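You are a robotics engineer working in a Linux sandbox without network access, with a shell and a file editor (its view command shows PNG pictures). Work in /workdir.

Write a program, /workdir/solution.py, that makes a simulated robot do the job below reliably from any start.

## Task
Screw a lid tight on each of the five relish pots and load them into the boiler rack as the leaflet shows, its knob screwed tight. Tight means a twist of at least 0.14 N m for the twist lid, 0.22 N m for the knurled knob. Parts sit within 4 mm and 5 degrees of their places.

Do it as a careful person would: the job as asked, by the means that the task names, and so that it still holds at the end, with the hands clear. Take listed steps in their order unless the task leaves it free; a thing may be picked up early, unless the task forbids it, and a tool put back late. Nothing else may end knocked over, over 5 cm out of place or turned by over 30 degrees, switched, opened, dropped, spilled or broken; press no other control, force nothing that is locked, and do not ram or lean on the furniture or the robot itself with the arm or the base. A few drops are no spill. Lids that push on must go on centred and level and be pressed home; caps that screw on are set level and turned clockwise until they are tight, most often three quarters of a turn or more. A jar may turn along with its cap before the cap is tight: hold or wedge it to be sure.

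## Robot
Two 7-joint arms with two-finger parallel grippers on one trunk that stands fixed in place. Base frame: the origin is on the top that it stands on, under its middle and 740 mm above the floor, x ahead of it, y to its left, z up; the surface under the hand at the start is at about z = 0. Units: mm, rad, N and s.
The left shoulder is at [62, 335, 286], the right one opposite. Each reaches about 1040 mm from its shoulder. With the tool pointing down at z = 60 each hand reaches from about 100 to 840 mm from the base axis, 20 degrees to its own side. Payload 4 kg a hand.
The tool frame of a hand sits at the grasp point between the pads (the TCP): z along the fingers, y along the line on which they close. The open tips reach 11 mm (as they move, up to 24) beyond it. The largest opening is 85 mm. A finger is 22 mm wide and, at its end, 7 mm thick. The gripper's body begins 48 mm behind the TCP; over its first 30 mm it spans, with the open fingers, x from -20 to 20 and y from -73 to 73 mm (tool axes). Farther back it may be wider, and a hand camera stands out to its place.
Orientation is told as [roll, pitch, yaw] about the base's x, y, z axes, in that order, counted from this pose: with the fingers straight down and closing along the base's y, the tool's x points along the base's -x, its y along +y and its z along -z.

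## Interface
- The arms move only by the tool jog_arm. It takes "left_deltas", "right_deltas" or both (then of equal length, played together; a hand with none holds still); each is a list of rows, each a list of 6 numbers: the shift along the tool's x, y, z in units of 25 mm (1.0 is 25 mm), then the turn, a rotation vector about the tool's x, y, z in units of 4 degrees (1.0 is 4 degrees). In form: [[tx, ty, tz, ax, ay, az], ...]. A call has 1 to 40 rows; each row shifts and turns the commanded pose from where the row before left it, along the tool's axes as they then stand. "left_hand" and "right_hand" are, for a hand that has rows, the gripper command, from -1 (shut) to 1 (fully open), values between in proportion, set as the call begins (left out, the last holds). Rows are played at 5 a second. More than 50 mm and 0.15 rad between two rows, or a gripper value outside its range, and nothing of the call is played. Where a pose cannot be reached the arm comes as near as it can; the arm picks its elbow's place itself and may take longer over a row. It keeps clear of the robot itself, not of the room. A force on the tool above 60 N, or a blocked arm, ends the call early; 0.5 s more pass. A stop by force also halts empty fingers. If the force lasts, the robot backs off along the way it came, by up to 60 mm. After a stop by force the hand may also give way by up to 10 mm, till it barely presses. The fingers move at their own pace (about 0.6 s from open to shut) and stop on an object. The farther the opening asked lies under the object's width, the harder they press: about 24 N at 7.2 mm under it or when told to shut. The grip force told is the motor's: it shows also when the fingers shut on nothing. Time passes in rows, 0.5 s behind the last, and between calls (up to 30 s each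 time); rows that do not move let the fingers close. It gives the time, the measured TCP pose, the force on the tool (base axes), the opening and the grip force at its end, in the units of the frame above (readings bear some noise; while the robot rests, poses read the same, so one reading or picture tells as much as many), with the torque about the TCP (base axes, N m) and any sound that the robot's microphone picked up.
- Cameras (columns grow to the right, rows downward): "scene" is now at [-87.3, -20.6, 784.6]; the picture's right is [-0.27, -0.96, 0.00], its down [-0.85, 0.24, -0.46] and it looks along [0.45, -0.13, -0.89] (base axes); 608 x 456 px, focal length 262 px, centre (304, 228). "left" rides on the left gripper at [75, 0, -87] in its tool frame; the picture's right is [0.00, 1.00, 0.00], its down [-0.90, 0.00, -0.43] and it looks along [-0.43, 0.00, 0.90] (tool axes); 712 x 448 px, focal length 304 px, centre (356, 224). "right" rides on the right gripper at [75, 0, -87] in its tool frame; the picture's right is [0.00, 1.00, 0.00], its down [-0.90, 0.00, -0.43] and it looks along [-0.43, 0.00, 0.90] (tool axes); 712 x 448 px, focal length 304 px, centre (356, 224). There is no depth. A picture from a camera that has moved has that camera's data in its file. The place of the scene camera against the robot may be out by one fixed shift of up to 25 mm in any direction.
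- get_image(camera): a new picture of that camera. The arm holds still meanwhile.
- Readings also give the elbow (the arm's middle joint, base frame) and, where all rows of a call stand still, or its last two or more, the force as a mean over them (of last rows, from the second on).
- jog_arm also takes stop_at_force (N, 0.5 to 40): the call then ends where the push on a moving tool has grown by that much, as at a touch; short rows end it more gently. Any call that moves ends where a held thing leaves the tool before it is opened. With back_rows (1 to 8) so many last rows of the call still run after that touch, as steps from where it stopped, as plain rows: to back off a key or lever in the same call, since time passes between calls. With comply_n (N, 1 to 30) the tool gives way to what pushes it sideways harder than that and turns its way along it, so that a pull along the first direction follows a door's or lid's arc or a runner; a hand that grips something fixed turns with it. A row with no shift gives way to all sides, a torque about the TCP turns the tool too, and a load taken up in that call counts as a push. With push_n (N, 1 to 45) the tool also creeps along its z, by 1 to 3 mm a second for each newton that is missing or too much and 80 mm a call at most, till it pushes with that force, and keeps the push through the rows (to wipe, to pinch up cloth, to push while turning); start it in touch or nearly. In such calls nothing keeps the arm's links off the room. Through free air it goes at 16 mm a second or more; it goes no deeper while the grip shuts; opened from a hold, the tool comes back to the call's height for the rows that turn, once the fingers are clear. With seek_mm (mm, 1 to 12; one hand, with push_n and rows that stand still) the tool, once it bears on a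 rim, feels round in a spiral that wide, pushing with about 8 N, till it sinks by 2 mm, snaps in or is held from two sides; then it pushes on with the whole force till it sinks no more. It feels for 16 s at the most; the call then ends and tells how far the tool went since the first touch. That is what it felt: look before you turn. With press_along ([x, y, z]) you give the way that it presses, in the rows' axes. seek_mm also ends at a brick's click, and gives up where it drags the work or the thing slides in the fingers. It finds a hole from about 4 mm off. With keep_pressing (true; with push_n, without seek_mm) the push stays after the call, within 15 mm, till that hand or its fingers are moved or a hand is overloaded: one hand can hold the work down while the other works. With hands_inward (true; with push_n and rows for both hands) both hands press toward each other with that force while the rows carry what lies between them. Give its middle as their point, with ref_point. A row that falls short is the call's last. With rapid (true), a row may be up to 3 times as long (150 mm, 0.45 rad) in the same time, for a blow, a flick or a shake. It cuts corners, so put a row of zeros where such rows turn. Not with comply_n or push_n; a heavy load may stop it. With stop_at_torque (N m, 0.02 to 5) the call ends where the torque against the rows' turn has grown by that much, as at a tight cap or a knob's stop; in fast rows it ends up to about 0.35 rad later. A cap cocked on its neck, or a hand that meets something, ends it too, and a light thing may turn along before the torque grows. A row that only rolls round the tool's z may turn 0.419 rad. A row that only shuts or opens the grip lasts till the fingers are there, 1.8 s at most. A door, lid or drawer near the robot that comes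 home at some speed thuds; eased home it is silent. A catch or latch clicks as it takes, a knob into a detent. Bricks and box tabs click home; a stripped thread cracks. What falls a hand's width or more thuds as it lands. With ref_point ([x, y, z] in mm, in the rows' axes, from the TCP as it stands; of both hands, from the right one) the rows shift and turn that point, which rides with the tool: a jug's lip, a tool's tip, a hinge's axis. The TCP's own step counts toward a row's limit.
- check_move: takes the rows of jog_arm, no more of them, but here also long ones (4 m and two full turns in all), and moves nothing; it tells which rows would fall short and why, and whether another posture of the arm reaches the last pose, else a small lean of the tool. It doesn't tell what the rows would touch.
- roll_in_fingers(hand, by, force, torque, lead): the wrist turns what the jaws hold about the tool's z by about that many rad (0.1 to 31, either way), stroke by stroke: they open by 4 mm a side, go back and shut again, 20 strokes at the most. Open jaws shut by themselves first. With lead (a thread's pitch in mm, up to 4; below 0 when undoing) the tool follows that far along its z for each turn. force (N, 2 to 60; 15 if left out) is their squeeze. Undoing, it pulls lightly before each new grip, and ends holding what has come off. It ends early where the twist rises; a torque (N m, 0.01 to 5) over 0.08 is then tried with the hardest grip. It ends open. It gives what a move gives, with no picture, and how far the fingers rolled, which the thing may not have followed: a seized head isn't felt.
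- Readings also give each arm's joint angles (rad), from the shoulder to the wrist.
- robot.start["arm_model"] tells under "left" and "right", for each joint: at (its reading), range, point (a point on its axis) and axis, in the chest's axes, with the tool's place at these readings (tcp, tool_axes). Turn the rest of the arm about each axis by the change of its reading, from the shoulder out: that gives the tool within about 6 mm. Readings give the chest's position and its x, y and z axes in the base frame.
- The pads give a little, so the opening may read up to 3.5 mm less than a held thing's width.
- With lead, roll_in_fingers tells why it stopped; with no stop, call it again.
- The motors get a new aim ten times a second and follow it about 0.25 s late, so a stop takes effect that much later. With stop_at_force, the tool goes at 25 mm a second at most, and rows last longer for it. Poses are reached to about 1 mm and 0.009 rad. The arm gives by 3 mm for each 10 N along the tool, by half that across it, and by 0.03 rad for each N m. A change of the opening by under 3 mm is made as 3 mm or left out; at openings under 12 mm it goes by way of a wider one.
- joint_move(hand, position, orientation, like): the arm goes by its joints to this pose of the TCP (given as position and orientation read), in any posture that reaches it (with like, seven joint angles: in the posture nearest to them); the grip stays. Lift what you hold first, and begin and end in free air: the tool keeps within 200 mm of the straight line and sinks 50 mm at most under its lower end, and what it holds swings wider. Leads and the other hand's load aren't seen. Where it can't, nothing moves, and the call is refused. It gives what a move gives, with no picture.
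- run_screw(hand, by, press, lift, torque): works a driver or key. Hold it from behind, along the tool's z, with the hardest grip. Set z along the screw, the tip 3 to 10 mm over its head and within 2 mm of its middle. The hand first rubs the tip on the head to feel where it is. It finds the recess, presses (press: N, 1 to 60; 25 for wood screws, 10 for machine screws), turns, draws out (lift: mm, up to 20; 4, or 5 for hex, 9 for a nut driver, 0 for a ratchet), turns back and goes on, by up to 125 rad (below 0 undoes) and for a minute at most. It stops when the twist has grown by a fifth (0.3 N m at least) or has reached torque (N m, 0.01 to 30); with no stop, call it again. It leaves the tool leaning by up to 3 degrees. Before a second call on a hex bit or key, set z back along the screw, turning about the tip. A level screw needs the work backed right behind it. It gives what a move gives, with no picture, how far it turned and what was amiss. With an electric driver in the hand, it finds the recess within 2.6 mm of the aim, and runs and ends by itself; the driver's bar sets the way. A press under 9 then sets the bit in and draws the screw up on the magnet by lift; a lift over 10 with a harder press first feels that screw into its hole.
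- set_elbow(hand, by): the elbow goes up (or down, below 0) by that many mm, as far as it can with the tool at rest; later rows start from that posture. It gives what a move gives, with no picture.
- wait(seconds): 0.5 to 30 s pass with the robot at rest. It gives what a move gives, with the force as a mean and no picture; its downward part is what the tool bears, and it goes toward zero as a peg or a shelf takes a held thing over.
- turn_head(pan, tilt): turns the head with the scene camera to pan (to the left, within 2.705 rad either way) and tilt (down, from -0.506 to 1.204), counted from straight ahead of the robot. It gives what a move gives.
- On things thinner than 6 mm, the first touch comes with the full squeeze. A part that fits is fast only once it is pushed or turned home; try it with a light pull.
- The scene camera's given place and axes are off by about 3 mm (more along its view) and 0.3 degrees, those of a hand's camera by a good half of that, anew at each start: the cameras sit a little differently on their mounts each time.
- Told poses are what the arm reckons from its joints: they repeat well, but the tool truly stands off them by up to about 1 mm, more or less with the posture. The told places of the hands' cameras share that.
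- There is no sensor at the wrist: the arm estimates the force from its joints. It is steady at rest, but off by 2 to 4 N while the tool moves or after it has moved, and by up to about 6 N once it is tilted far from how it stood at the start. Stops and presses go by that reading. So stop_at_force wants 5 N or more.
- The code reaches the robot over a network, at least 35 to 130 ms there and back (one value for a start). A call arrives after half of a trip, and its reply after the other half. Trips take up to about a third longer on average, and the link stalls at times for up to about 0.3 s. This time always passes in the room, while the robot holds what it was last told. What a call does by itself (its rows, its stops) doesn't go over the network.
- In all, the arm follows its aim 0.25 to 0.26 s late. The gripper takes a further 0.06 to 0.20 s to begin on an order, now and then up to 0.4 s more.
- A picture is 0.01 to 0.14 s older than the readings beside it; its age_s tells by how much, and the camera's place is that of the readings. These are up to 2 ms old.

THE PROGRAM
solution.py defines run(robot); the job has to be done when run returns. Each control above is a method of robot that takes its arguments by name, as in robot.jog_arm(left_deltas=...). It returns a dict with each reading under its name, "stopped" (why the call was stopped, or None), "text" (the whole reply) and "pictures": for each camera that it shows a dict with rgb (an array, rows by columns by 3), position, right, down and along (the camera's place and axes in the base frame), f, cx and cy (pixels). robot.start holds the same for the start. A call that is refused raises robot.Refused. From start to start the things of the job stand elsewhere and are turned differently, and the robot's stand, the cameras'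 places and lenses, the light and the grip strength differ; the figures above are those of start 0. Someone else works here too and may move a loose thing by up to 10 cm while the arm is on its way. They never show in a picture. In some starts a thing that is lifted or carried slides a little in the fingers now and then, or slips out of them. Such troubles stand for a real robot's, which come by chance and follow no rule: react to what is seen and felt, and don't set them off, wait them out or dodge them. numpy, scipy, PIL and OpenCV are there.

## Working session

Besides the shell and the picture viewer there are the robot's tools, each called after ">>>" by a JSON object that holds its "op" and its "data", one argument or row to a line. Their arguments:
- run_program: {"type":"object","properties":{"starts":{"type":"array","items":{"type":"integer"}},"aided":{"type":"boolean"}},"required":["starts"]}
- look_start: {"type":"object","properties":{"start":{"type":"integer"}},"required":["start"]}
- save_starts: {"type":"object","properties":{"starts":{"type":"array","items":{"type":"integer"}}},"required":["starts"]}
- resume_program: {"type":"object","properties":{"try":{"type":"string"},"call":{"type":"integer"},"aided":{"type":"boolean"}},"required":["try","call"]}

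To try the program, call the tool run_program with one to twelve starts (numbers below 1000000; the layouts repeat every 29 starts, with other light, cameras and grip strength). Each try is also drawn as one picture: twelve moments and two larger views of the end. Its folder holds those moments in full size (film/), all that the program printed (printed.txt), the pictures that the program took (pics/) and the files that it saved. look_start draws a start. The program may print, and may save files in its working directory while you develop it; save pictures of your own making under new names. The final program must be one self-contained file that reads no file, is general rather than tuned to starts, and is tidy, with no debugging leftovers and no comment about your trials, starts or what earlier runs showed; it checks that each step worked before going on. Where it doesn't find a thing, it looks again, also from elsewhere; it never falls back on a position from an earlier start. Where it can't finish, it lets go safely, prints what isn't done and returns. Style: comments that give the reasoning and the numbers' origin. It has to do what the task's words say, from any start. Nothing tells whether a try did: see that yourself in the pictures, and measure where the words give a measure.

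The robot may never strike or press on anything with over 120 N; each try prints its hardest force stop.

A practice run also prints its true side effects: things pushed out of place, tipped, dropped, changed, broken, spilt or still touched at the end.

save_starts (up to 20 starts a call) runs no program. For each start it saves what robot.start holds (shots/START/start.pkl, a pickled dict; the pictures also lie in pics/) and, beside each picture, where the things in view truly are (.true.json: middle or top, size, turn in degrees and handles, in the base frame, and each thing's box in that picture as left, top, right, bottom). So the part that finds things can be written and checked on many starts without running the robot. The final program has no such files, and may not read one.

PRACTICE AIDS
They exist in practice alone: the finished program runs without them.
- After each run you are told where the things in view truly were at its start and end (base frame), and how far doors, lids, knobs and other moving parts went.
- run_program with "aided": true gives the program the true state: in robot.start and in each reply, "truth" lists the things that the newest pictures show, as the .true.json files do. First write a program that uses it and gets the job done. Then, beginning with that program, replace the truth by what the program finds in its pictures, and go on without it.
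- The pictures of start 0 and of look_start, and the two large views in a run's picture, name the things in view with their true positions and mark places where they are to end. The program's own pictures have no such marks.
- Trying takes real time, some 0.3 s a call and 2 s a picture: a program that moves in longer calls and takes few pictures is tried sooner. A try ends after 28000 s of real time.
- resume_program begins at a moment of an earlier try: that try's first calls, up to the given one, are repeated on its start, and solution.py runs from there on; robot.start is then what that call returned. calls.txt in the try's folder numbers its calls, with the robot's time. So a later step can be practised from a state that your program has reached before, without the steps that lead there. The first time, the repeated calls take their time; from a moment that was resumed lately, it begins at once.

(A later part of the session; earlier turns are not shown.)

```bash
cd /workdir; cat src/2_truth.py src/3_room.py
```

```text
NAMES={'boiler rack':RACK,'ring divider':DIVIDER,'relish pot':POT,'twist lid':LID,'clamp disc':DISC,'knurled knob':KNOB}
def true_things(truth):
    out=[]
    for t in truth:
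        if t['name'] in NAMES:
            k=NAMES[t['name']]; foot=np.array([*t['centre'][:2],t['foot_top_z'][0]],float); a=radians(t['yaw'])
            if k is DIVIDER: a-=pi/2; foot-=6.3*heading(a)
            out.append(Thing(k,foot,a)); out[-1].tilt=t['tilt']
    return out
class Table:
    def __init__(s,lo,hi):
        s.lo,s.hi=lo,hi
        s.edges=[(heading(0),hi[0]),(heading(pi/2),hi[1]),(heading(pi),-lo[0]),(heading(-pi/2),-lo[1])]
    def grid(s,step,margin):
        return np.array([(x,y,0.) for x in np.arange(s.lo[0]+margin,s.hi[0]-margin,step) for y in np.arange(s.lo[1]+margin,s.hi[1]-margin,step)])
@dataclass
class Leaflet:
    front: np.ndarray
    back: np.ndarray
    def distance(self,P):
        d=P-self.front; behind=d@self.back; side=np.abs(d@np.cross(UP,self.back))-210
        faces=np.stack([side,np.maximum(behind-193,d[:,2]*0.5-behind*0.866),d[:,2]-265])
        return np.maximum(faces.max(0),np.linalg.norm(np.maximum(faces[:2],0),axis=0)*(faces[:2].max(0)>0)-1e9*(faces[:2].max(0)<=0))
class Eyes:
    def __init__(s,link,room): s.link,s.room=link,room
    def shot(s,cam):
        o=s.link.call('get_image',camera=cam); p=dict(o['pictures'][cam]); p['truth']=o['truth']; return p
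    def from_head(s,pan,tilt):
        s.link.call('turn_head',pan=pan,tilt=tilt); return s.shot('scene')
    def from_hand(s,arm): return s.shot(arm.name)
    def map_room(s,pics):
        X,Y=np.meshgrid(np.arange(-500,1400,10.),np.arange(-1000,1000,10.),indexing='ij'); P=np.stack([X,Y,0*X],-1); m=np.zeros(X.shape)
        for c in pics:
            d=P-np.array(c['position']); z=np.maximum(d@np.array(c['along']),1)
            u=(c['cx']+c['f']*(d@np.array(c['right']))/z).astype('f4'); v=(c['cy']+c['f']*(d@np.array(c['down']))/z).astype('f4')
            im=cv2.remap(np.ascontiguousarray(c['rgb']),u,v,cv2.INTER_LINEAR).astype(float)+1
            m+=(im[...,2]/im[...,1]<0.8)&(im[...,0]/im[...,1]<1.28)&(im[...,1]>80)
            for t in c['truth']:
                if t['name']=='leaflet' and t['size'][0]==420 and np.hypot(*t['centre'][:2])<750 and t['centre'][0]>300:
                    b=heading(radians(t['yaw'])+pi/2); s.room.leaflet=Leaflet(np.array([*t['centre'][:2],0])-96*b,b)
            s.update(c)
        m=cv2.morphologyEx((m>0).astype('u1'),cv2.MORPH_OPEN,np.ones((5,5)))
        n,lab,st,_=cv2.connectedComponentsWithStats(m); k=1+np.argmax(st[1:,4]); m=lab==k
        xs=X[:,0][m.sum(1)>20]; ys=Y[0][m.sum(0)>20]
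        s.room.table=Table((xs.min(),ys.min()),(xs.max(),ys.max())); print('table',s.room.table.lo,s.room.table.hi,s.room.leaflet)
    def update(s,pic):
        seen=[t for t in true_things(pic['truth']) if t.foot[2]<2]
        for t in seen:
            k=[o for o in s.room.known(t.kind) if apart(o.foot,t.foot)<30]
            if k: k[0].foot,k[0].angle=t.foot,t.angle
            else:
                s.room.loose.append(t)
                old=[o for o in s.room.known(t.kind) if all(apart(o.foot,q.foot)>30 for q in seen)]
                if len(s.room.known(t.kind,s.room.loose+s.room.loaded))>t.kind.count and old: s.room.loose.remove(min(old,key=lambda o:apart(o.foot,t.foot)))
    def near(s,pic,kind,foot,d):
        k=[t for t in true_things(pic['truth']) if t.kind is kind and apart(t.foot,foot)<d]
        return min(k,key=lambda t:np.linalg.norm(t.foot-foot)) if k else None
    def measure(s,pic,thing):
        t=s.near(pic,thing.kind,thing.foot,25)
        if t and t.tilt<10: thing.foot,thing.angle=t.foot*[1,1,0],t.angle; return True
    def confirm(s,pic,thing): return s.near(pic,thing.kind,thing.foot,3) is not None
    def calibrate(s,*a): pass
    def measure_load(s,pic,arm):
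        t=s.near(pic,arm.load.thing.kind,arm.load_foot(),30)
        if not t: return False
        d=t.foot-arm.load_foot()
        print('LOAD',t.kind.name,d.round(1),'tilt',t.tilt,'ang',round(np.degrees(wrap(t.angle-arm.pose.yaw-arm.load.angle)),1))
        if np.linalg.norm(d)>1.8: arm.load.offset=arm.axes.T@(t.foot-arm.at)*[1,0,1]
        return t.tilt<4 and (d[2]>-4 or t.kind is not LID)
    def measure_rack(s,pic,rack,divider):
        t=s.near(pic,RACK,rack.foot,130)
        if t: rack.foot,rack.angle=t.foot,t.angle
        if divider:
            t=s.near(pic,DIVIDER,rack.foot,30)
            if t: divider.foot,divider.angle=rack.foot+UP*4,divider.angle+wrap(t.angle-divider.angle,FIFTH)
        return True
    def measure_pot(s,pic,pot):
        t=s.near(pic,POT,pot.foot,20)
        if t: pot.foot=t.foot
        return bool(t)

# ---------------------------------------------------------------------------- the room

# The head's mast as the hand cameras show it: a round foot, a plate over it and a pole that leans back.
MAST_FOOT = ((0, 0, 50, 42), (0, 0, 40, 92))
MAST = np.array([(x, y, 100, 15) for x in range(-96, 61, 12) for y in (-14, 14)]
                + [(*point, 24) for point in np.linspace((0, 0, 120), (-130, 0, 760), 30)])


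def cylinder_gap(spheres, cylinders):
    """The least gap between spheres and cylinders (x, y, radius, top) that stand on the table."""
    if not len(cylinders):
        return np.inf
    cylinders = np.asarray(cylinders, float)
    out = np.linalg.norm(spheres[:, None, :2] - cylinders[:, :2], axis=2) - cylinders[:, 2]
    over = spheres[:, None, 2] - cylinders[:, 3]
    gap = np.where((out > 0) & (over > 0), np.hypot(out, over), np.maximum(out, over))
    return (gap - spheres[:, 3:]).min()


def sphere_gap(a, b):
    return (np.linalg.norm(a[:, None, :3] - b[:, :3], axis=2) - a[:, 3:] - b[:, 3]).min()


class Room:
    """What is known of the surroundings, and the ways through them."""

    def __init__(self, arms):
        self.arms = arms
        self.table = self.leaflet = None
        self.loose = []    # things on the table, the rack among them
        self.loaded = []   # things in the rack
        self.parked = {}   # the spheres of each arm in its parking place

    def known(self, kind, things=None):
        return [thing for thing in (self.loose if things is None else things) if thing.kind is kind]

    def gap(self, arm, poses, opening, load=None, ignore=()):
        """The least room that the arm has in these poses, with the other arm parked."""
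        bodies = [arm.spheres(pose, opening, load) for pose in poses]
        if any(body is None for body in bodies):
            return -np.inf
        hand, links = (np.vstack(part) for part in zip(*bodies))
        whole = np.vstack([hand, links])
        parts = [(*thing.foot[:2], radius, thing.foot[2] + top)
                 for thing in self.loose + self.loaded
                 if thing not in ignore and not (load and thing is load.thing)
                 for radius, top in thing.kind.solids]
        bases = [(*other.shoulder[:2], 48, 335) for other in self.arms]
        mast = min(cylinder_gap(hand, MAST_FOOT), sphere_gap(whole, MAST))
        rough = [cylinder_gap(hand, bases)]
        rough += [sphere_gap(whole, spheres) for other, spheres in self.parked.items() if other is not arm]
        if self.leaflet:
            rough.append((self.leaflet.distance(whole[:, :3]) - whole[:, 3]).min())
            rough.append(self.wall_gap(np.vstack([hand, links[links[:, 2] > 520]])))
        # The less well a thing's shape and place are known, the more is kept away from it.
        return min(cylinder_gap(hand, parts), mast - 5, min(rough) - 12)

    def wall_gap(self, spheres):
        """The wall stands at least 30 mm behind that edge of the table which lies behind the leaflet."""
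        normal, limit = max(self.table.edges, key=lambda edge: edge[0] @ self.leaflet.back)
        return (limit + 30 - spheres[:, :3] @ normal - spheres[:, 3]).min()

    def exits(self, arm, pose, opening, load):
        """Polar corners over all the parts that the hand gets to from this pose in a straight line.

        It goes straight up, up and towards the shoulder, or up and back along the fingers.
        """
        least = min(self.gap(arm, [pose], opening, load), 4) - 4
        slants = [UP, UP - 0.4 * heading(arm.azimuth(pose.at))]
        slants += [UP - 0.6 * np.sign(pose.lean) * heading(pose.yaw)] if abs(pose.lean) > 0.1 else []
        for shift in [0 * UP] + [rise * slant for rise in (40, 80, 120, 180, 260) for slant in slants]:
            if (self.overhead(arm, pose.moved(shift), opening, load)
                    and self.gap(arm, line(pose, pose.moved(shift), 15.0), opening, load) > least):
                yield arm.polar(pose.moved(shift))

    @staticmethod
    def overhead(arm, pose, opening, load):
        body = arm.spheres(pose, opening, load)
        return body is not None and (body[0][:, 2] - body[0][:, 3]).min() > STUD_TOP + 10

    def way(self, arm, goal, shunned=()):
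        """The polar corners of a clear way to the goal, or None. shunned are ways not to take again.

        It crosses over all the parts, since they may have been moved. An A* search picks the
        crossing, with a wide margin if there is one.
        """
        opening = arm.load.thing.kind.width if arm.load else arm.opening
        first, last = arm.polar(arm.pose), arm.polar(goal)

        def gap(a, b):
            return self.gap(arm, arm.sweep([a, b], 25.0), opening, arm.load)

        def length(a, b):
            return np.linalg.norm((a - b) * [(a[1] + b[1]) / 2, 1, 1, 150, 300])

        starts, ends = (list(self.exits(arm, pose, opening, arm.load)) for pose in (arm.pose, goal))
        between = product(np.linspace(first[0], last[0], 3), (190, 330, 480, 640), (210, 320, 420),
                          {first[3], 0, last[3]}, {first[4], last[4]})
        corners = starts + ends + [corner for corner in np.array(list(between))
                                   if self.overhead(arm, arm.cartesian(corner), opening, arm.load)]
        taken = {(tuple(a), tuple(b)) for way in shunned for a, b in zip(way[1:-2], way[2:-1])}
        rooms = [self.gap(arm, [arm.cartesian(corner)], opening, arm.load) for corner in corners]
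        for margin in (15, 0, -8):
            usable = {index for index, room in enumerate(rooms) if room > margin}
            finals = usable & set(range(len(starts), len(starts + ends)))
            queue = [(0, length(first, corners[index]), [index]) for index in usable if index < len(starts)]
            heapq.heapify(queue)
            for _ in range(400 if finals else 0):
                while queue and queue[0][2][-1] not in usable:
                    heapq.heappop(queue)
                if not queue:
                    break
                _, cost, chain = heapq.heappop(queue)
                here = corners[chain[-1]]
                if len(chain) > 1:
                    before = corners[chain[-2]]
                    if (tuple(before), tuple(here)) in taken or gap(before, here) <= margin:
                        continue
                if chain[-1] in finals:
                    return [first, *(corners[index] for index in chain), last]
                usable.remove(chain[-1])
                for index in usable:
                    further = cost + length(here, corners[index]) + 40
                    heapq.heappush(queue, (further + 1.5 * length(corners[index], last), further, chain + [index]))
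        return None

    def free_places(self, thing):
        """Places on the table with room round them for the thing and a hand, and how much room."""
        places = self.table.grid(25, margin=thing.kind.radius + 30)
        others = [(*other.foot[:2], other.kind.radius) for other in self.loose if other is not thing]
        others = np.array(others + [(*arm.shoulder[:2], 48) for arm in self.arms] + [(10, 0, 65)])
        room = (np.linalg.norm(places[:, None, :2] - others[:, :2], axis=2) - others[:, 2]).min(axis=1)
        room = np.minimum(room, self.leaflet.distance(places)) - thing.kind.radius
        return [(place, space) for place, space in zip(places, room) if space > 20]
```

```bash
cd /workdir; sed -n 1,420p src/4_job.py
```

```text
# ---------------------------------------------------------------------------- the job

LEANS = np.radians([0, -10, 12, -20, 24, -30, 34, 42, 50, 58, 65])   # tried in turn until a thing is in reach
LOOK_BACK = 130.0   # from so far behind a grasp the hand camera shows the largest part whole
SPARE = 16.0        # the fingers come down so much wider than the thing
LIFT = 15.0         # a thing leaves and nears the table straight up and down for so far
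KNOB_STROKE = radians(225)   # five of the knob's eight flats, so that each grip meets two


@dataclass
class Grasp:
    arm: Arm
    pose: Pose
    merit: float


class Job:
    def __init__(self, robot):
        self.link = Link(robot)
        self.arms = [Arm(self.link, "left"), Arm(self.link, "right")]
        self.room = Room(self.arms)
        self.eyes = Eyes(self.link, self.room)
        self.parking = {}
        self.rack = self.divider = self.disc = self.knob = None
        self.pots, self.lids = {}, {}   # by the number of their ring
        self.lid_yaw = 0.0              # the middle of the newest lid's stroke, where the hand has room
        self.working = None             # the arm that was last sent somewhere
        self.tried = Counter()          # how often each grasp was chosen: a repeat counts against it

    def steps(self):
        steps = [("finding the parts", self.begin), ("setting the divider", self.set_divider),
                 ("turning the divider", self.turn_divider)]
        steps += [(f"setting pot {n + 1}", self.set_pot) for n in range(POT.count)]
        for n in range(LID.count):
            steps += [(f"setting lid {n + 1}", self.set_lid), (f"tightening lid {n + 1}", self.tighten_lid)]
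        return steps + [("setting the disc", self.set_disc), ("setting the knob", self.set_knob),
                        ("tightening the knob", self.tighten_knob)]

    # ------------------------------------------------------------------ moving about

    def travel(self, arm, goal):
        """Park the other arm, then take a clear way to the goal."""
        self.park(self.other(arm))
        self.working = arm
        self.take_way(arm, goal)

    def take_way(self, arm, goal):
        shunned = []
        while len(shunned) < 6 and (way := self.room.way(arm, goal, shunned)):
            poses = arm.sweep(way, 28.0 if arm.load else 40.0)[1:]
            if arm.can_follow(poses):
                arm.follow(poses)
                arm.lift_elbow()
                return arm.go(goal) if np.linalg.norm(arm.at - goal.at) > 4 else None
            shunned.append(way)
        raise Trouble(f"no clear way for the {arm.name} arm")

    def other(self, arm):
        return self.arms[arm is self.arms[0]]

    def park(self, arm):
        if np.linalg.norm(arm.at - self.parking[arm].at) > 10:
            self.take_way(arm, self.parking[arm])

    @staticmethod
    def aloft(arm, outward, distance=380.0, lean=0.0):
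        """A pose high over the leaflet, so many degrees to the arm's own side."""
        azimuth = arm.side * radians(outward)
        return Pose(arm.shoulder + distance * heading(azimuth), azimuth, lean).level(400)

    # ------------------------------------------------------------------ finding things

    def begin(self):
        """Find the table, the leaflet and the parts, and true up the hand cameras on the rack."""
        for arm in self.arms:
            # Straight up first; turned inwards, the hand is then clear of a wall on either side.
            arm.go(arm.pose.level(400))
        for arm in sorted(self.arms, key=lambda arm: arm.side * arm.at[1], reverse=True):
            arm.unwind(self.aloft(arm, -10))
        pictures = [self.eyes.from_head(pan, 1.15) for pan in (-0.6, 0.6, 0.0)]
        for arm in self.arms:
            pictures.append(self.eyes.from_hand(arm))
            arm.go(self.aloft(arm, -10, 560, radians(35)))
            pictures.append(self.eyes.from_hand(arm))
            arm.go(self.aloft(arm, -10))
        self.eyes.map_room(pictures)
        for arm in self.arms:
            for pose in (self.aloft(arm, 25), self.aloft(arm, 10), self.aloft(arm, 0, 280), self.aloft(arm, -10, 280)):
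                hand, links = arm.spheres(pose, WIDE_OPEN)
                self.parking[arm], self.room.parked[arm] = pose, np.vstack([hand[::3] + [0, 0, 0, 10], links])
                if self.room.wall_gap(hand) > 30:
                    break
        self.search(KINDS)
        for arm in self.arms:
            self.true_up(arm)
        if not self.rack:
            raise Trouble("the rack is out of reach")

    def search(self, kinds):
        """Look from further places until all the parts of these kinds are accounted for."""
        def complete():
            things = self.room.loose + self.room.loaded
            return all(len(self.room.known(kind, things)) >= kind.count for kind in kinds)

        views = [(outward, distance, lean) for distance, lean in ((420, 0), (600, 25), (280, 0), (760, 45))
                 for outward in (-40, 30, -10, -75)]
        for view in views:
            for arm in self.arms:
                if complete():
                    return
                pose = self.aloft(arm, view[0], view[1], radians(view[2])).level(330)
                if self.room.gap(arm, [pose], WIDE_OPEN) > 10:
                    self.travel(arm, pose)
                    self.eyes.update(self.eyes.from_hand(arm))

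    def true_up(self, arm):
        """Look at the rack from two opposite sides: the camera's own error changes sign between them."""
        pictures = []
        for _ in range(5):
            if not self.room.known(RACK):
                self.search([RACK])
            if not self.room.known(RACK):
                raise Trouble("no rack in sight")
            rack = self.room.known(RACK)[0]
            twist = radians(80 if pictures else -80)
            pose = Pose(rack.foot + UP * 175, arm.azimuth(rack.foot) + twist)
            if self.room.gap(arm, [pose], WIDE_OPEN) < 10:
                return
            self.travel(arm, pose)
            picture = self.eyes.from_hand(arm)
            self.eyes.update(picture)
            if rack not in self.room.loose or apart(rack.foot, pose.at) > 12 and pictures:
                pictures = []
            elif self.eyes.measure(picture, rack):
                self.rack = rack
                pictures.append(picture)
            if len(pictures) == 2:
                return self.eyes.calibrate(arm, pictures, rack)
        raise Trouble("could not measure the rack")

    # ------------------------------------------------------------------ picking up and putting down

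    def room_at(self, arm, thing, pose):
        """The least gap as the open fingers come up to the thing along their own line."""
        poses = [pose.back(by) for by in (0, 15, 30, 55, 90)]
        return self.room.gap(arm, poses, thing.kind.width + SPARE, ignore=[thing])

    def grasp(self, arm, thing, foot, lean):
        """The best grasp with this lean on the thing at that place, or None."""
        grasps = []
        for twist in range(-105, 106, 15):
            pose = holding(thing.kind, foot, arm.azimuth(foot) + radians(twist), lean)
            if arm.joints(pose):
                gap = min(self.room_at(arm, thing, pose),
                          self.room.gap(arm, [pose.back(LOOK_BACK)], WIDE_OPEN, ignore=[thing]) - 4)
                # Room beyond 14 mm is no gain; twist, lean and a long reach all cost accuracy.
                cost = abs(twist) * (0.04 + 0.1 * abs(lean)) + 15 * abs(lean) + 0.01 * apart(foot, arm.shoulder)
                if gap > 2:
                    grasps.append(Grasp(arm, pose, min(gap, 14) - cost))
        for grasp in sorted(grasps, key=lambda grasp: -grasp.merit):
            load = Load(thing, grasp.pose.axes.T @ (foot - grasp.pose.at), lean, 0.0)
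            if any(True for _ in self.room.exits(arm, grasp.pose.raised(LIFT), thing.kind.width, load)):
                return grasp
        return None

    def plan(self, thing, serves):
        """A grasp for the thing, and a place to set it down first if the hand cannot take it straight in.

        serves(arm, lean) tells whether a hand that holds it so can put it into the rack.
        """
        def key(grasp):
            return thing, grasp.arm, grasp.pose.lean

        def worth(grasp):
            direct = bool(serves(grasp.arm, grasp.pose.lean))
            return grasp.merit + 40 * direct + 2 * (grasp.arm is self.working) - 10 * self.tried[key(grasp)]

        grasps = []
        for arm in self.arms:
            found = (self.grasp(arm, thing, thing.foot, lean) for lean in LEANS)
            grasps += islice(filter(None, found), 3)
        takers = [arm for arm in self.arms if serves(arm, 0.0)]
        for grasp in sorted(grasps, key=worth, reverse=True):
            if not self.room.way(grasp.arm, grasp.pose.back(LOOK_BACK)):
                continue
            direct = serves(grasp.arm, grasp.pose.lean)
            stopover = None if direct else self.resting_place(thing, grasp.arm, grasp.pose.lean, takers)
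            if direct or stopover:
                self.tried[key(grasp)] += 0.5
                return grasp, stopover
        raise Trouble(f"the {thing.kind.name} cannot be brought to the rack")

    def resting_place(self, thing, arm, lean, takers):
        """A free place and yaw where this hand can set the thing down and one of the takers take it."""
        def cost(entry):
            return apart(entry[0], thing.foot) + apart(entry[0], self.rack.foot) - 4 * min(entry[1], 60)

        def well_in_reach(taker, place):
            return 300 < apart(place, taker.shoulder) < 650

        for place, _ in sorted(self.room.free_places(thing), key=cost):
            if any(well_in_reach(taker, place) for taker in takers):
                giving = self.grasp(arm, thing, place, lean)
                if giving and any(self.grasp(taker, thing, place, 0.0) for taker in takers):
                    return place, giving.pose.yaw
        return None

    def fetch(self, kind, serves):
        """Get a thing of that kind into a hand that can put it into the rack; returns that hand."""
        near = self.rack.foot
        for _ in range(8):
            if not self.room.known(kind):
                self.search([kind])
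            if not self.room.known(kind):
                raise Trouble(f"no {kind.name} in sight")
            thing = min(self.room.known(kind), key=lambda thing: apart(thing.foot, near))
            near = thing.foot
            grasp, stopover = self.plan(thing, serves)
            if self.pick(grasp, thing):
                if not stopover:
                    return grasp.arm
                self.put_down(grasp.arm, *stopover)
                near = thing.foot
        raise Trouble(f"could not get hold of a {kind.name}")

    def pick(self, grasp, thing):
        """Look, grasp and lift. False if the thing was not where it was thought to be."""
        arm, kind, expected = grasp.arm, thing.kind, thing.foot
        arm.opening = WIDE_OPEN
        self.travel(arm, grasp.pose.back(LOOK_BACK))
        picture = self.eyes.from_hand(arm)
        self.eyes.update(picture)
        if thing not in self.room.loose or apart(thing.foot, expected) > 20:
            return False
        if not self.eyes.measure(picture, thing):
            self.room.loose.remove(thing)
            return False
        pose = holding(kind, thing.foot, grasp.pose.yaw, grasp.pose.lean)
        if self.room_at(arm, thing, pose) < 1:
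            return False
        # One more look with the tips just over it, since someone may have moved it meanwhile.
        arm.opening = kind.width + SPARE
        short = min((kind.height - kind.tips + 14) / cos(pose.lean), 60)
        arm.go(pose.back(LOOK_BACK - 30), pose.back(short), within=0.8)
        picture = self.eyes.from_hand(arm)
        # The force estimate jumps now and then, so a touch counts only if it comes again.
        if not self.eyes.confirm(picture, thing) or (arm.feel(pose, 3.5) and arm.feel(pose)):
            arm.go(pose.back(90))
            return False
        arm.grip(0)
        if abs(arm.width - kind.width) > 3.5:
            arm.grip(kind.width + SPARE)
            arm.go(pose.back(90))
            return False
        # The pads have drawn it to the middle between them.
        offset = arm.axes.T @ (thing.foot - arm.at) * [1, 0, 1]
        arm.load = Load(thing, offset, pose.lean, thing.angle - pose.yaw)
        self.room.loose.remove(thing)
        arm.go(pose.raised(LIFT), step=6)
        return True

    def check_hold(self, arm):
        """Take a picture and allow for any sliding in the fingers; returns the picture."""
        picture = self.eyes.from_hand(arm)
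        if abs(arm.width - arm.load.thing.kind.width) > 3.5 or not self.eyes.measure_load(picture, arm):
            raise Trouble(f"the {arm.load.thing.kind.name} has slipped in the fingers")
        return picture

    def put_down(self, arm, place, yaw):
        self.travel(arm, arm.pose_for(place + UP * LIFT, yaw))
        for _ in range(3):
            if not arm.feel(arm.pose_for(place - UP * 4, yaw)) or arm.load_foot()[2] < 3:
                break
        thing = self.let_go(arm, SPARE)
        thing.foot[2], thing.blur = 0.0, 3.0
        self.room.loose.append(thing)
        arm.go(arm.pose.back(90))

    @staticmethod
    def let_go(arm, spare):
        thing = arm.load.thing
        thing.foot, thing.angle = arm.load_foot(), arm.pose.yaw + arm.load.angle
        arm.load = None
        arm.grip(thing.kind.width + spare)
        return thing

    # ------------------------------------------------------------------ work at the rack

    def reaches(self, arm, kind, foot, yaws, lean=0.0):
        """Whether the hand has room to hold a thing at this seat, and over it, in all these yaws."""
        poses = [holding(kind, foot, yaw, lean) for yaw in yaws]
        poses += [pose.level(205) for pose in poses]
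        # The fingers' way between the loaded parts is fixed by the choice of yaws.
        ignore = self.room.loaded + ([] if kind is POT else [self.rack])
        return self.room.gap(arm, poses, kind.width + 7, ignore=ignore) > 3

    def bring(self, arm, aim, height, back=0.0):
        """Carry the load over its seat, and measure the rack and the hold there.

        aim() gives the seat and the yaw from what is known of the rack; so does this call.
        """
        for _ in range(4):
            seat, yaw = aim()
            self.travel(arm, arm.pose_for(seat, yaw).level(height).moved(-back * heading(yaw)))
            picture = self.check_hold(arm)
            if self.eyes.measure_rack(picture, self.rack, self.divider) and apart(aim()[0], seat) < 10:
                return picture
        raise Trouble("could not measure the rack")

    def insert(self, arm, seat, yaw, entry):
        """Lower the load to its seat. entry is the height of its foot where it could first catch."""
        seated = arm.pose_for(seat, yaw)
        arm.go(seated.level(arm.at[2]), seated.raised(entry - seat[2] + 7), within=0.6)
        for attempt in range(4):
            arm.feel(arm.pose.raised(seat[2] - 3 - arm.load_foot()[2]))
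            if arm.load_foot()[2] < seat[2] + 2.5:
                return
            if attempt < 3:
                arm.press(8, seek_mm=3 + attempt)
        raise Trouble(f"the {arm.load.thing.kind.name} does not go down to its seat")

    def leave(self, arm, spare):
        """Let go of the seated load and draw back; returns it."""
        thing = self.let_go(arm, spare)
        self.room.loaded.append(thing)
        arm.go(arm.pose.level(185))
        return thing

    def look_at_rack(self, arm):
        if not self.eyes.measure_rack(self.eyes.from_hand(arm), self.rack, self.divider):
            raise Trouble("could not measure the rack")

    def set_divider(self):
        def serves(arm, lean):
            yaws = arm.azimuth(self.rack.foot) + np.array([-FIFTH, 0, FIFTH]) / 2
            return self.reaches(arm, DIVIDER, self.rack.foot + UP * PLATE_TOP, yaws, lean)

        def aim():
            yaw = arm.yaws(self.rack.foot, self.rack.angle + RING_TO_HOLES - arm.load.angle, FIFTH)[0]
            return self.rack.foot + UP * PLATE_TOP, yaw

        arm = self.fetch(DIVIDER, serves)
        self.bring(arm, aim, 190)
        self.insert(arm, *aim(), entry=STUD_TOP - 10)
        self.divider = self.leave(arm, SPARE)

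    def turn_divider(self):
        """The round hub may have turned in the fingers: check the rings' angle, and put it right."""
        arm = self.working
        for _ in range(4):
            self.look_at_rack(arm)
            miss = wrap(self.rack.angle + RING_TO_HOLES - self.divider.angle, FIFTH)
            if abs(miss) < radians(1.5):
                return
            pose = holding(DIVIDER, self.divider.foot, arm.pose.yaw, arm.pose.lean)
            arm.opening = DIVIDER.width + SPARE
            arm.go(pose.level(arm.at[2]), pose.raised(STUD_TOP - DIVIDER.tips), within=0.8)
            arm.feel(pose, 3.5)
            arm.grip(0)
            arm.go(holding(DIVIDER, self.divider.foot + UP, pose.yaw + miss, pose.lean))
            arm.grip(DIVIDER.width + SPARE)
            arm.go(arm.pose.level(185))
        raise Trouble("the divider's rings do not stand as the leaflet shows")

    def set_pot(self):
        def rings(arm, lean):
            """The empty rings that the hand can serve, each with a yaw.

            Only fingers that close across the ring's spoke fit between the post and the other pots.
            """
            found = {}
            for ring in set(range(POT.count)) - set(self.pots):
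                foot = self.divider.ring(ring)
                for yaw in arm.yaws(foot, self.divider.angle + ring * FIFTH, pi):
                    if ring not in found and self.reaches(arm, POT, foot, [yaw], lean):
                        found[ring] = yaw
            return found

        def aim():
            return self.divider.ring(ring), yaw + wrap(self.divider.angle + ring * FIFTH - yaw, pi)

        arm = self.fetch(POT, lambda arm, lean: abs(lean) < radians(25) and rings(arm, lean))
        ring, yaw = self.rarest(rings(arm, arm.load.lean), rings(self.other(arm), 0.0))
        self.bring(arm, aim, 190)
        self.insert(arm, *aim(), entry=PLATE_TOP + 29)
        pot = self.leave(arm, 7)
        if not self.eyes.measure_pot(self.eyes.from_hand(arm), pot):
            self.room.loaded.remove(pot)
            raise Trouble("the pot does not stand in its ring")
        self.pots[ring] = pot

    @staticmethod
    def rarest(mine, others):
        """Of the rings that this arm can serve, those that the other one cannot go first."""
        if not mine:
            raise Trouble("no ring is in reach")
        return min(mine.items(), key=lambda item: item[0] in others)

    def set_lid(self):
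        def rings(arm):
            """The open pots that the hand can serve, each with the first and last yaw of a stroke.

            The thread is half a turn long: the stroke takes nearly all of that if there is room.
            It ends with the fingers along or across the spoke, where they can open between the lids.
            """
            found = {}
            for ring, stroke in product(set(self.pots) - set(self.lids), np.radians([170, 125, 80])):
                foot, spoke = self.pots[ring].foot + UP * (LID_HOME - PLATE_TOP), self.divider.angle + ring * FIFTH
                for middle in arm.yaws(foot, spoke + stroke / 2, pi / 2, radians(135) - stroke / 2):
                    yaws = np.linspace(middle + stroke / 2, middle - stroke / 2, 8)
                    if ring not in found and self.reaches(arm, LID, foot, yaws):
                        found[ring] = yaws[0], yaws[-1]
            return found

        def aim():
            return self.pots[ring].foot * [1, 1, 0] + UP * LID_STARTS, first

        arm = self.fetch(LID, lambda arm, lean: not lean and rings(arm))
        ring, (first, last) = self.rarest(rings(arm), rings(self.other(arm)))
        picture = self.bring(arm, aim, 205)
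```

```bash
cd /workdir; sed -n 420,560p src/4_job.py; cat src/9_dev.py; cat dev/lg.py; cat dev/vis.py; ls dev runs
```

```text
        picture = self.bring(arm, aim, 205)
        self.eyes.measure_pot(picture, self.pots[ring])
        self.insert(arm, *aim(), entry=PLATE_TOP + POT.height)
        arm.press(6)
        arm.spin(first - last, radians(8), push_n=6)
        arm.play([[0, 0, -0.07, 0, 0, 0]])
        self.lids[ring] = self.let_go(arm, 7)
        self.room.loaded.append(self.lids[ring])
        self.lid_yaw = (first + last) / 2

    def tighten_lid(self):
        """Finish the newest lid with the fingertips pressed on it.

        A pot spins in its ring at about 0.0125 N m for each newton that presses it down, so it
        takes more push than the pads can give by friction. 25 N holds it up to 0.3 N m.
        """
        arm, lid, opening = self.working, list(self.lids.values())[-1], 34.0
        top = LID_HOME + LID.height + tip_reach(opening)
        over = Pose(lid.foot, self.lid_yaw + radians(40)).level(top + 5)
        arm.go(arm.pose.level(max(top + 14, arm.at[2])))
        arm.opening = opening
        for _ in range(4):
            arm.go(over.raised(9), over, within=0.8)
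            arm.feel(over.level(top - 4))
            arm.press(25)
            tight = arm.spin(radians(70), radians(3), push_n=25, stop_at_torque=0.17)
            if tight:
                arm.spin(radians(12), radians(3), push_n=25)
            arm.play([[0, 0, -0.3, 0, 0, 0]] * 3)
            if tight:
                return arm.go(arm.pose.level(150))
        raise Trouble("the lid does not get tight")

    def set_disc(self):
        def serves(arm, lean):
            return self.reaches(arm, DISC, self.rack.foot + UP * POST_TOP, [arm.azimuth(self.rack.foot)], lean)

        def aim():
            return self.rack.foot + UP * POST_TOP, arm.azimuth(self.rack.foot)

        arm = self.fetch(DISC, serves)
        # The disc hides what is under it, so the look is taken from beside the stud.
        self.bring(arm, aim, 175, back=-115 if arm.load.lean > 0.3 else 95)
        self.insert(arm, *aim(), entry=STUD_TOP)
        self.disc = self.leave(arm, SPARE)
        self.disc.foot = aim()[0]
        if not self.eyes.confirm(self.eyes.from_hand(arm), self.disc):
            self.room.loaded.remove(self.disc)
            raise Trouble("the disc does not lie on the lids")

    def set_knob(self):
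        def serves(arm, lean):
            yaws = arm.azimuth(self.rack.foot) + np.linspace(-KNOB_STROKE, KNOB_STROKE, 7) / 2
            return not lean and self.reaches(arm, KNOB, self.rack.foot + UP * KNOB_HOME, yaws)

        def aim():
            return self.rack.foot + UP * KNOB_STARTS, arm.azimuth(self.rack.foot) + KNOB_STROKE / 2

        arm = self.fetch(KNOB, serves)
        self.bring(arm, aim, 195)
        self.insert(arm, *aim(), entry=STUD_TOP)
        arm.press(5)
        arm.spin(KNOB_STROKE, radians(8), push_n=5)
        # A light pull meets the rack's weight only if the thread has taken.
        seated = arm.pose
        if not arm.feel(seated.raised(7)):
            raise Trouble("the knob's thread has not taken")
        arm.go(seated)
        self.knob = self.let_go(arm, 12)
        self.room.loaded.append(self.knob)

    def tighten_knob(self):
        """Stroke by stroke until the twist rises. Past that point it grows by 0.05 N m a degree."""
        arm, knob = self.working, self.knob
        for _ in range(14):
            start = holding(KNOB, knob.foot, arm.azimuth(knob.foot) + KNOB_STROKE / 2, 0.0)
            arm.spin(arm.pose.yaw - start.yaw, radians(20))
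            arm.lift_elbow()
            arm.go(start)
            arm.grip(0)
            tight = arm.spin(KNOB_STROKE, radians(10), stop_at_torque=0.3)
            if tight:
                arm.spin(radians(5), radians(1.5))
            arm.grip(KNOB.width + 12)
            if tight:
                return arm.go(arm.pose.level(200))
            knob.foot = knob.foot - UP * KNOB_PITCH * KNOB_STROKE / (2 * pi)
        raise Trouble("the knob does not get tight")

    # ------------------------------------------------------------------ when a step fails

    def recover(self):
        """Empty the hands safely and raise them; a thing that fell is looked for anew."""
        for arm in self.arms:
            if arm.load and arm.width < arm.load.thing.kind.width - 8:
                arm.load = None
            if arm.at[2] < 185:
                arm.go(arm.pose.level(185))
            if arm.load:
                place = self.resting_place(arm.load.thing, arm, arm.load.lean, self.arms)
                if not place:
                    raise Trouble(f"no free place for the {arm.load.thing.kind.name}")
                self.put_down(arm, *place)
            elif arm in self.parking and arm.at[2] < 390:
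                arm.grip(WIDE_OPEN)
                self.eyes.update(self.eyes.from_hand(arm))

    def attempt(self, name, step):
        for _ in range(5):
            try:
                step()
                return True
            except Trouble as trouble:
                print(f"{name}: {trouble}")
            try:
                self.recover()
            except Trouble as trouble:
                print(f"{name}: {trouble}")
        return False

    def finish(self):
        for arm in self.parking:
            try:
                self.park(arm)
            except Trouble as trouble:
                print(f"drawing back: {trouble}")


def run(robot):
    job = Job(robot)
    steps = job.steps()
    while steps and job.attempt(*steps[0]):
        steps.pop(0)
    job.finish()
    print("Not done: " + ", ".join(name for name, _ in steps) if steps else "The rack is loaded.")


# ======== development logging ========
import json as _json, time as _time, traceback as _tb
_SHORT={'boiler rack':'R','ring divider':'V','relish pot':'P','twist lid':'L','clamp disc':'D','knurled knob':'K'}
class _Proxy:
    def __init__(s,robot):
        s._r=robot; s.start=robot.start; s.Refused=robot.Refused; s.n=0; s.log=open('log.txt','w'); s.pics=open('pics.jsonl','w'); s.job=None; s.last=robot.start; s.step=''
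    def say(s,*a): print(*a,file=s.log); s.log.flush()
    def __getattr__(s,name):
        def f(**k):
            who='/'.join(x.name for x in _tb.extract_stack()[:-1] if x.name not in ('call','play','follow','f','run','attempt','<module>','_run','<lambda>','_run_module_as_main','_run_code','a2','shot','from_hand','main'))[-60:]
            try: o=getattr(s._r,name)(**k)
            except s.Refused as e:
                s.say('REFUSED',name,who,e); raise
            s.n+=1
            if name=='get_image':
                c=k['camera']; p=o['pictures'][c]; arm=[a for a in s.job.arms if a.name==c]
                ld=arm[0].load if arm else None
                rec=dict(n=s.n,step=s.step,who=who,cam=c,position=np.array(p['position']).tolist(),truth=o.get('truth'),
                  read={q:np.array(s.last[c+'_'+q]).tolist() for q in ('position','orientation','grip_width')} if arm else None,
                  load=dict(kind=ld.thing.kind.name,offset=ld.offset.tolist(),lean=float(ld.lean),angle=float(ld.angle)) if ld else None,
                  things=[(t.kind.name,t.foot.tolist(),float(t.angle),t in s.job.room.loaded) for t in s.job.room.loose+s.job.room.loaded])
                print(_json.dumps(rec),file=s.pics); s.pics.flush(); s.say(s.n,'PIC',c,who)
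            elif name=='check_move':
                if 'every row is in reach' not in o['text']: s.say(s.n,'CHECK',who,o['text'][:300].replace('\n',' | '))
            else:
                s.last=o
                h=k.get('hand') or ('left' if 'left_deltas' in k else 'right')
                ex=[l for l in o['text'].split('\n') if not l.startswith(('left_','right_','chest','clock','head','stopped')) and 'joints allow' not in l]
                opt={a:b for a,b in k.items() if 'deltas' not in a and a not in('hand','like','orientation','position','press_along')}
                rows=np.array(k.get(h+'_deltas',[[0]*6])).sum(0)*[25,25,25,4,4,4]
                tr=''
                if o.get('truth') and o[h+'_position'][2]<145:
                    tr=' '.join('%s(%d,%d,%d y%d t%d)'%(_SHORT[t['name']],*t['centre'][:2],t['foot_top_z'][0],t['yaw'],t['tilt']) for t in o['truth'] if t['name'] in _SHORT and (apart(t['centre'],o[h+'_position'])<25))
                s.say(s.n,o['clock'],h[0],name[:5] if name!='jog_arm' else '',who[-34:],'dz%.0f a%.0f'%(rows[2],rows[5]),{a:round(b,2) for a,b in opt.items()} or '',o[h+'_position'],'F',o[h+'_wrist_force'],'Tz',o[h+'_ft_torque'][2],'w',o[h+'_grip_width'],o[h+'_gripper_force'],'q',np.round(o[h+'_joint angles'],1).tolist(),('STOP '+o['stopped'][:110]) if o['stopped'] else '',ex or '',tr)
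            return o
        return f
_run=run
def run(robot):
    import builtins
    px=_Proxy(robot); t0=_time.time()
    init,att=Job.__init__,Job.attempt
    def i2(self,r): px.job=self; init(self,r)
    def a2(self,name,step):
        px.step=name; px.say('=====',name,'call',px.n,'real %.0f cpu %.0f'%(_time.time()-t0,_time.process_time())); return att(self,name,step)
    Job.__init__,Job.attempt=i2,a2
    def pr(*a,**k):
        if 'file' not in k:
            px.say('>>>',*a)
            if a and str(a[0]).isupper(): return
        builtins.print(*a,**k)
    globals()['print']=pr
    try: _run(px)
    except Exception:
        px.say(_tb.format_exc()); raise
    px.say('===== end call',px.n,'real %.0f cpu %.0f'%(_time.time()-t0,_time.process_time()))
    if px.last.get('truth') is not None:
        o=robot.get_image(camera='scene')
        px.say('END',' '.join('%s(%d,%d,%d y%d t%d)'%(_SHORT[t['name']],*t['centre'][:2],t['foot_top_z'][0],t['yaw'],t['tilt']) for t in o['truth'] if t['name'] in _SHORT))
import sys,re
# lg.py log step-regex : compact view of the calls of these steps
on=False
for l in open(sys.argv[1]):
    if l.startswith('====='): on=bool(re.search(sys.argv[2],l))
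    if on:
        if len(sys.argv)>3 and not re.search(sys.argv[3],l) and not l.startswith('====='): continue
        l=re.sub(r' q \[[^\]]*\]','',l); l=re.sub(r'STOP stopped in row (\d+) \(\w+ hand\): ',r'STOP r\1 ',l); l=re.sub(r'the force on the tool changed[^\[]*?(  |$| [RVPLDK]\()',r'force\1',l)
        l=re.sub(r"'(left|right)_hand'",'g',l).replace('stop_at_','').replace("'",'')
        print(re.sub(r'\s+',' ',l)[:230])
import cv2,numpy as np,json
def load(f):
    c=json.load(open(f[:-4]+'.json'))
    c={k:(np.array(v,float) if isinstance(v,list) else v) for k,v in c.items()}
    c['rgb']=cv2.imread(f)[...,::-1].copy()
    return c
def proj(c,P):
    d=np.asarray(P,float)-c['position']
    z=d@c['along']
    return np.stack([c['cx']+c['f']*(d@c['right'])/z,c['cy']+c['f']*(d@c['down'])/z],-1)
def ray(c,uv):
    uv=np.asarray(uv,float)
    return c['along']+((uv[...,0:1]-c['cx'])*c['right']+(uv[...,1:2]-c['cy'])*c['down'])/c['f']
def onz(c,uv,z):
    r=ray(c,uv); return c['position']+r*((z-c['position'][2])/r[...,2:3])
def circ(x,y,z,r,n=90):
    a=np.linspace(0,2*np.pi,n); return np.stack([x+r*np.cos(a),y+r*np.sin(a),np.full(n,z)],1)
def crop(c,P,half,sc,circs=(),gamma=1):
    u,v=proj(c,P); u0,v0=int(u-half),int(v-half)
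    M=np.array([[sc,0,-sc*u0+(sc-1)/2],[0,sc,-sc*v0+(sc-1)/2]],float)
    im=cv2.warpAffine(c['rgb'][...,::-1].copy(),M,(int(2*half*sc),int(2*half*sc)),flags=cv2.INTER_CUBIC)
    im=(255*(im/255.)**gamma).astype(np.uint8)
    for cc in circs:
        q=(proj(c,circ(*cc,n=40))-0.5-[u0,v0])*sc+(sc-1)/2
        for p in q: cv2.circle(im,(int(round(p[0])),int(round(p[1]))),1,(0,255,0),-1)
    return im[::-1,::-1]
def vplane(c,x,y,w,z0,z1,sc=5,gamma=1):
    "rectify onto the vertical plane through (x,y) facing the camera"
    n=np.array([x,y])-c['position'][:2]; n/=np.linalg.norm(n); t=np.array([n[1],-n[0]])
    s,z=np.meshgrid(np.arange(-w,w,1/sc),np.arange(z1,z0,-1/sc))
    P=np.stack([x+s*t[0],y+s*t[1],z],-1); uv=(proj(c,P)-0.5).astype(np.float32)
    im=cv2.remap(c['rgb'][...,::-1].copy(),uv[...,0],uv[...,1],cv2.INTER_CUBIC)
    im=(255*(im/255.)**gamma).astype(np.uint8)
    for zz in range(int(z0),int(z1),10):
        yy=int((z1-zz)*sc); cv2.line(im,(0,yy),(12,yy),(0,0,255)); cv2.putText(im,str(zz),(14,yy+4),0,0.4,(0,0,255))
        for ss in range(-int(w)//10*10,int(w),10): cv2.circle(im,(int((ss+w)*sc),yy),1,(0,255,0),-1)
    return im
def hplane(c,x,y,z,w,sc=5,gamma=1,grid=True):
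    a,b=np.meshgrid(np.arange(-w,w,1/sc),np.arange(-w,w,1/sc))
    P=np.stack([x-b,y-a,np.full(a.shape,z)],-1); uv=(proj(c,P)-0.5).astype(np.float32)
    im=cv2.remap(c['rgb'][...,::-1].copy(),uv[...,0],uv[...,1],cv2.INTER_CUBIC)
    im=(255*(im/255.)**gamma).astype(np.uint8)
    if grid:
      for i in range(-int(w)//10*10,int(w),10):
        for j in range(-int(w)//10*10,int(w),10): cv2.circle(im,(int((i+w)*sc),int((j+w)*sc)),1,(0,255,0),-1)
    return im
def tile(ims,cols):
    H=max(i.shape[0] for i in ims);W=max(i.shape[1] for i in ims)
    ims=[cv2.copyMakeBorder(np.ascontiguousarray(i),0,H-i.shape[0],0,W-i.shape[1],0) for i in ims]
    while len(ims)%cols: ims.append(np.zeros_like(ims[0]))
    return np.vstack([np.hstack(ims[i:i+cols]) for i in range(0,len(ims),cols)])
dev:
b1.py
base0.py
dbg.py
fing.py
ikfit.py
kin0.py
lg.py
mock.py
pm.sh
sheet.py
tab.py
tables.json
top.py
vis.py

runs:
002_start1
004_start0
005_start0
006_start27
007_start27
008_start27
009_start27
010_start27
011_start0
011_start1
011_start10
011_start11
011_start2
011_start3
011_start4
011_start5
011_start6
011_start7
011_start8
011_start9
012_start27
013_start27
014_start27
015_start27
016_start27
017_start15
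018_start10
018_start11
018_start15
018_start27
019_start15
```

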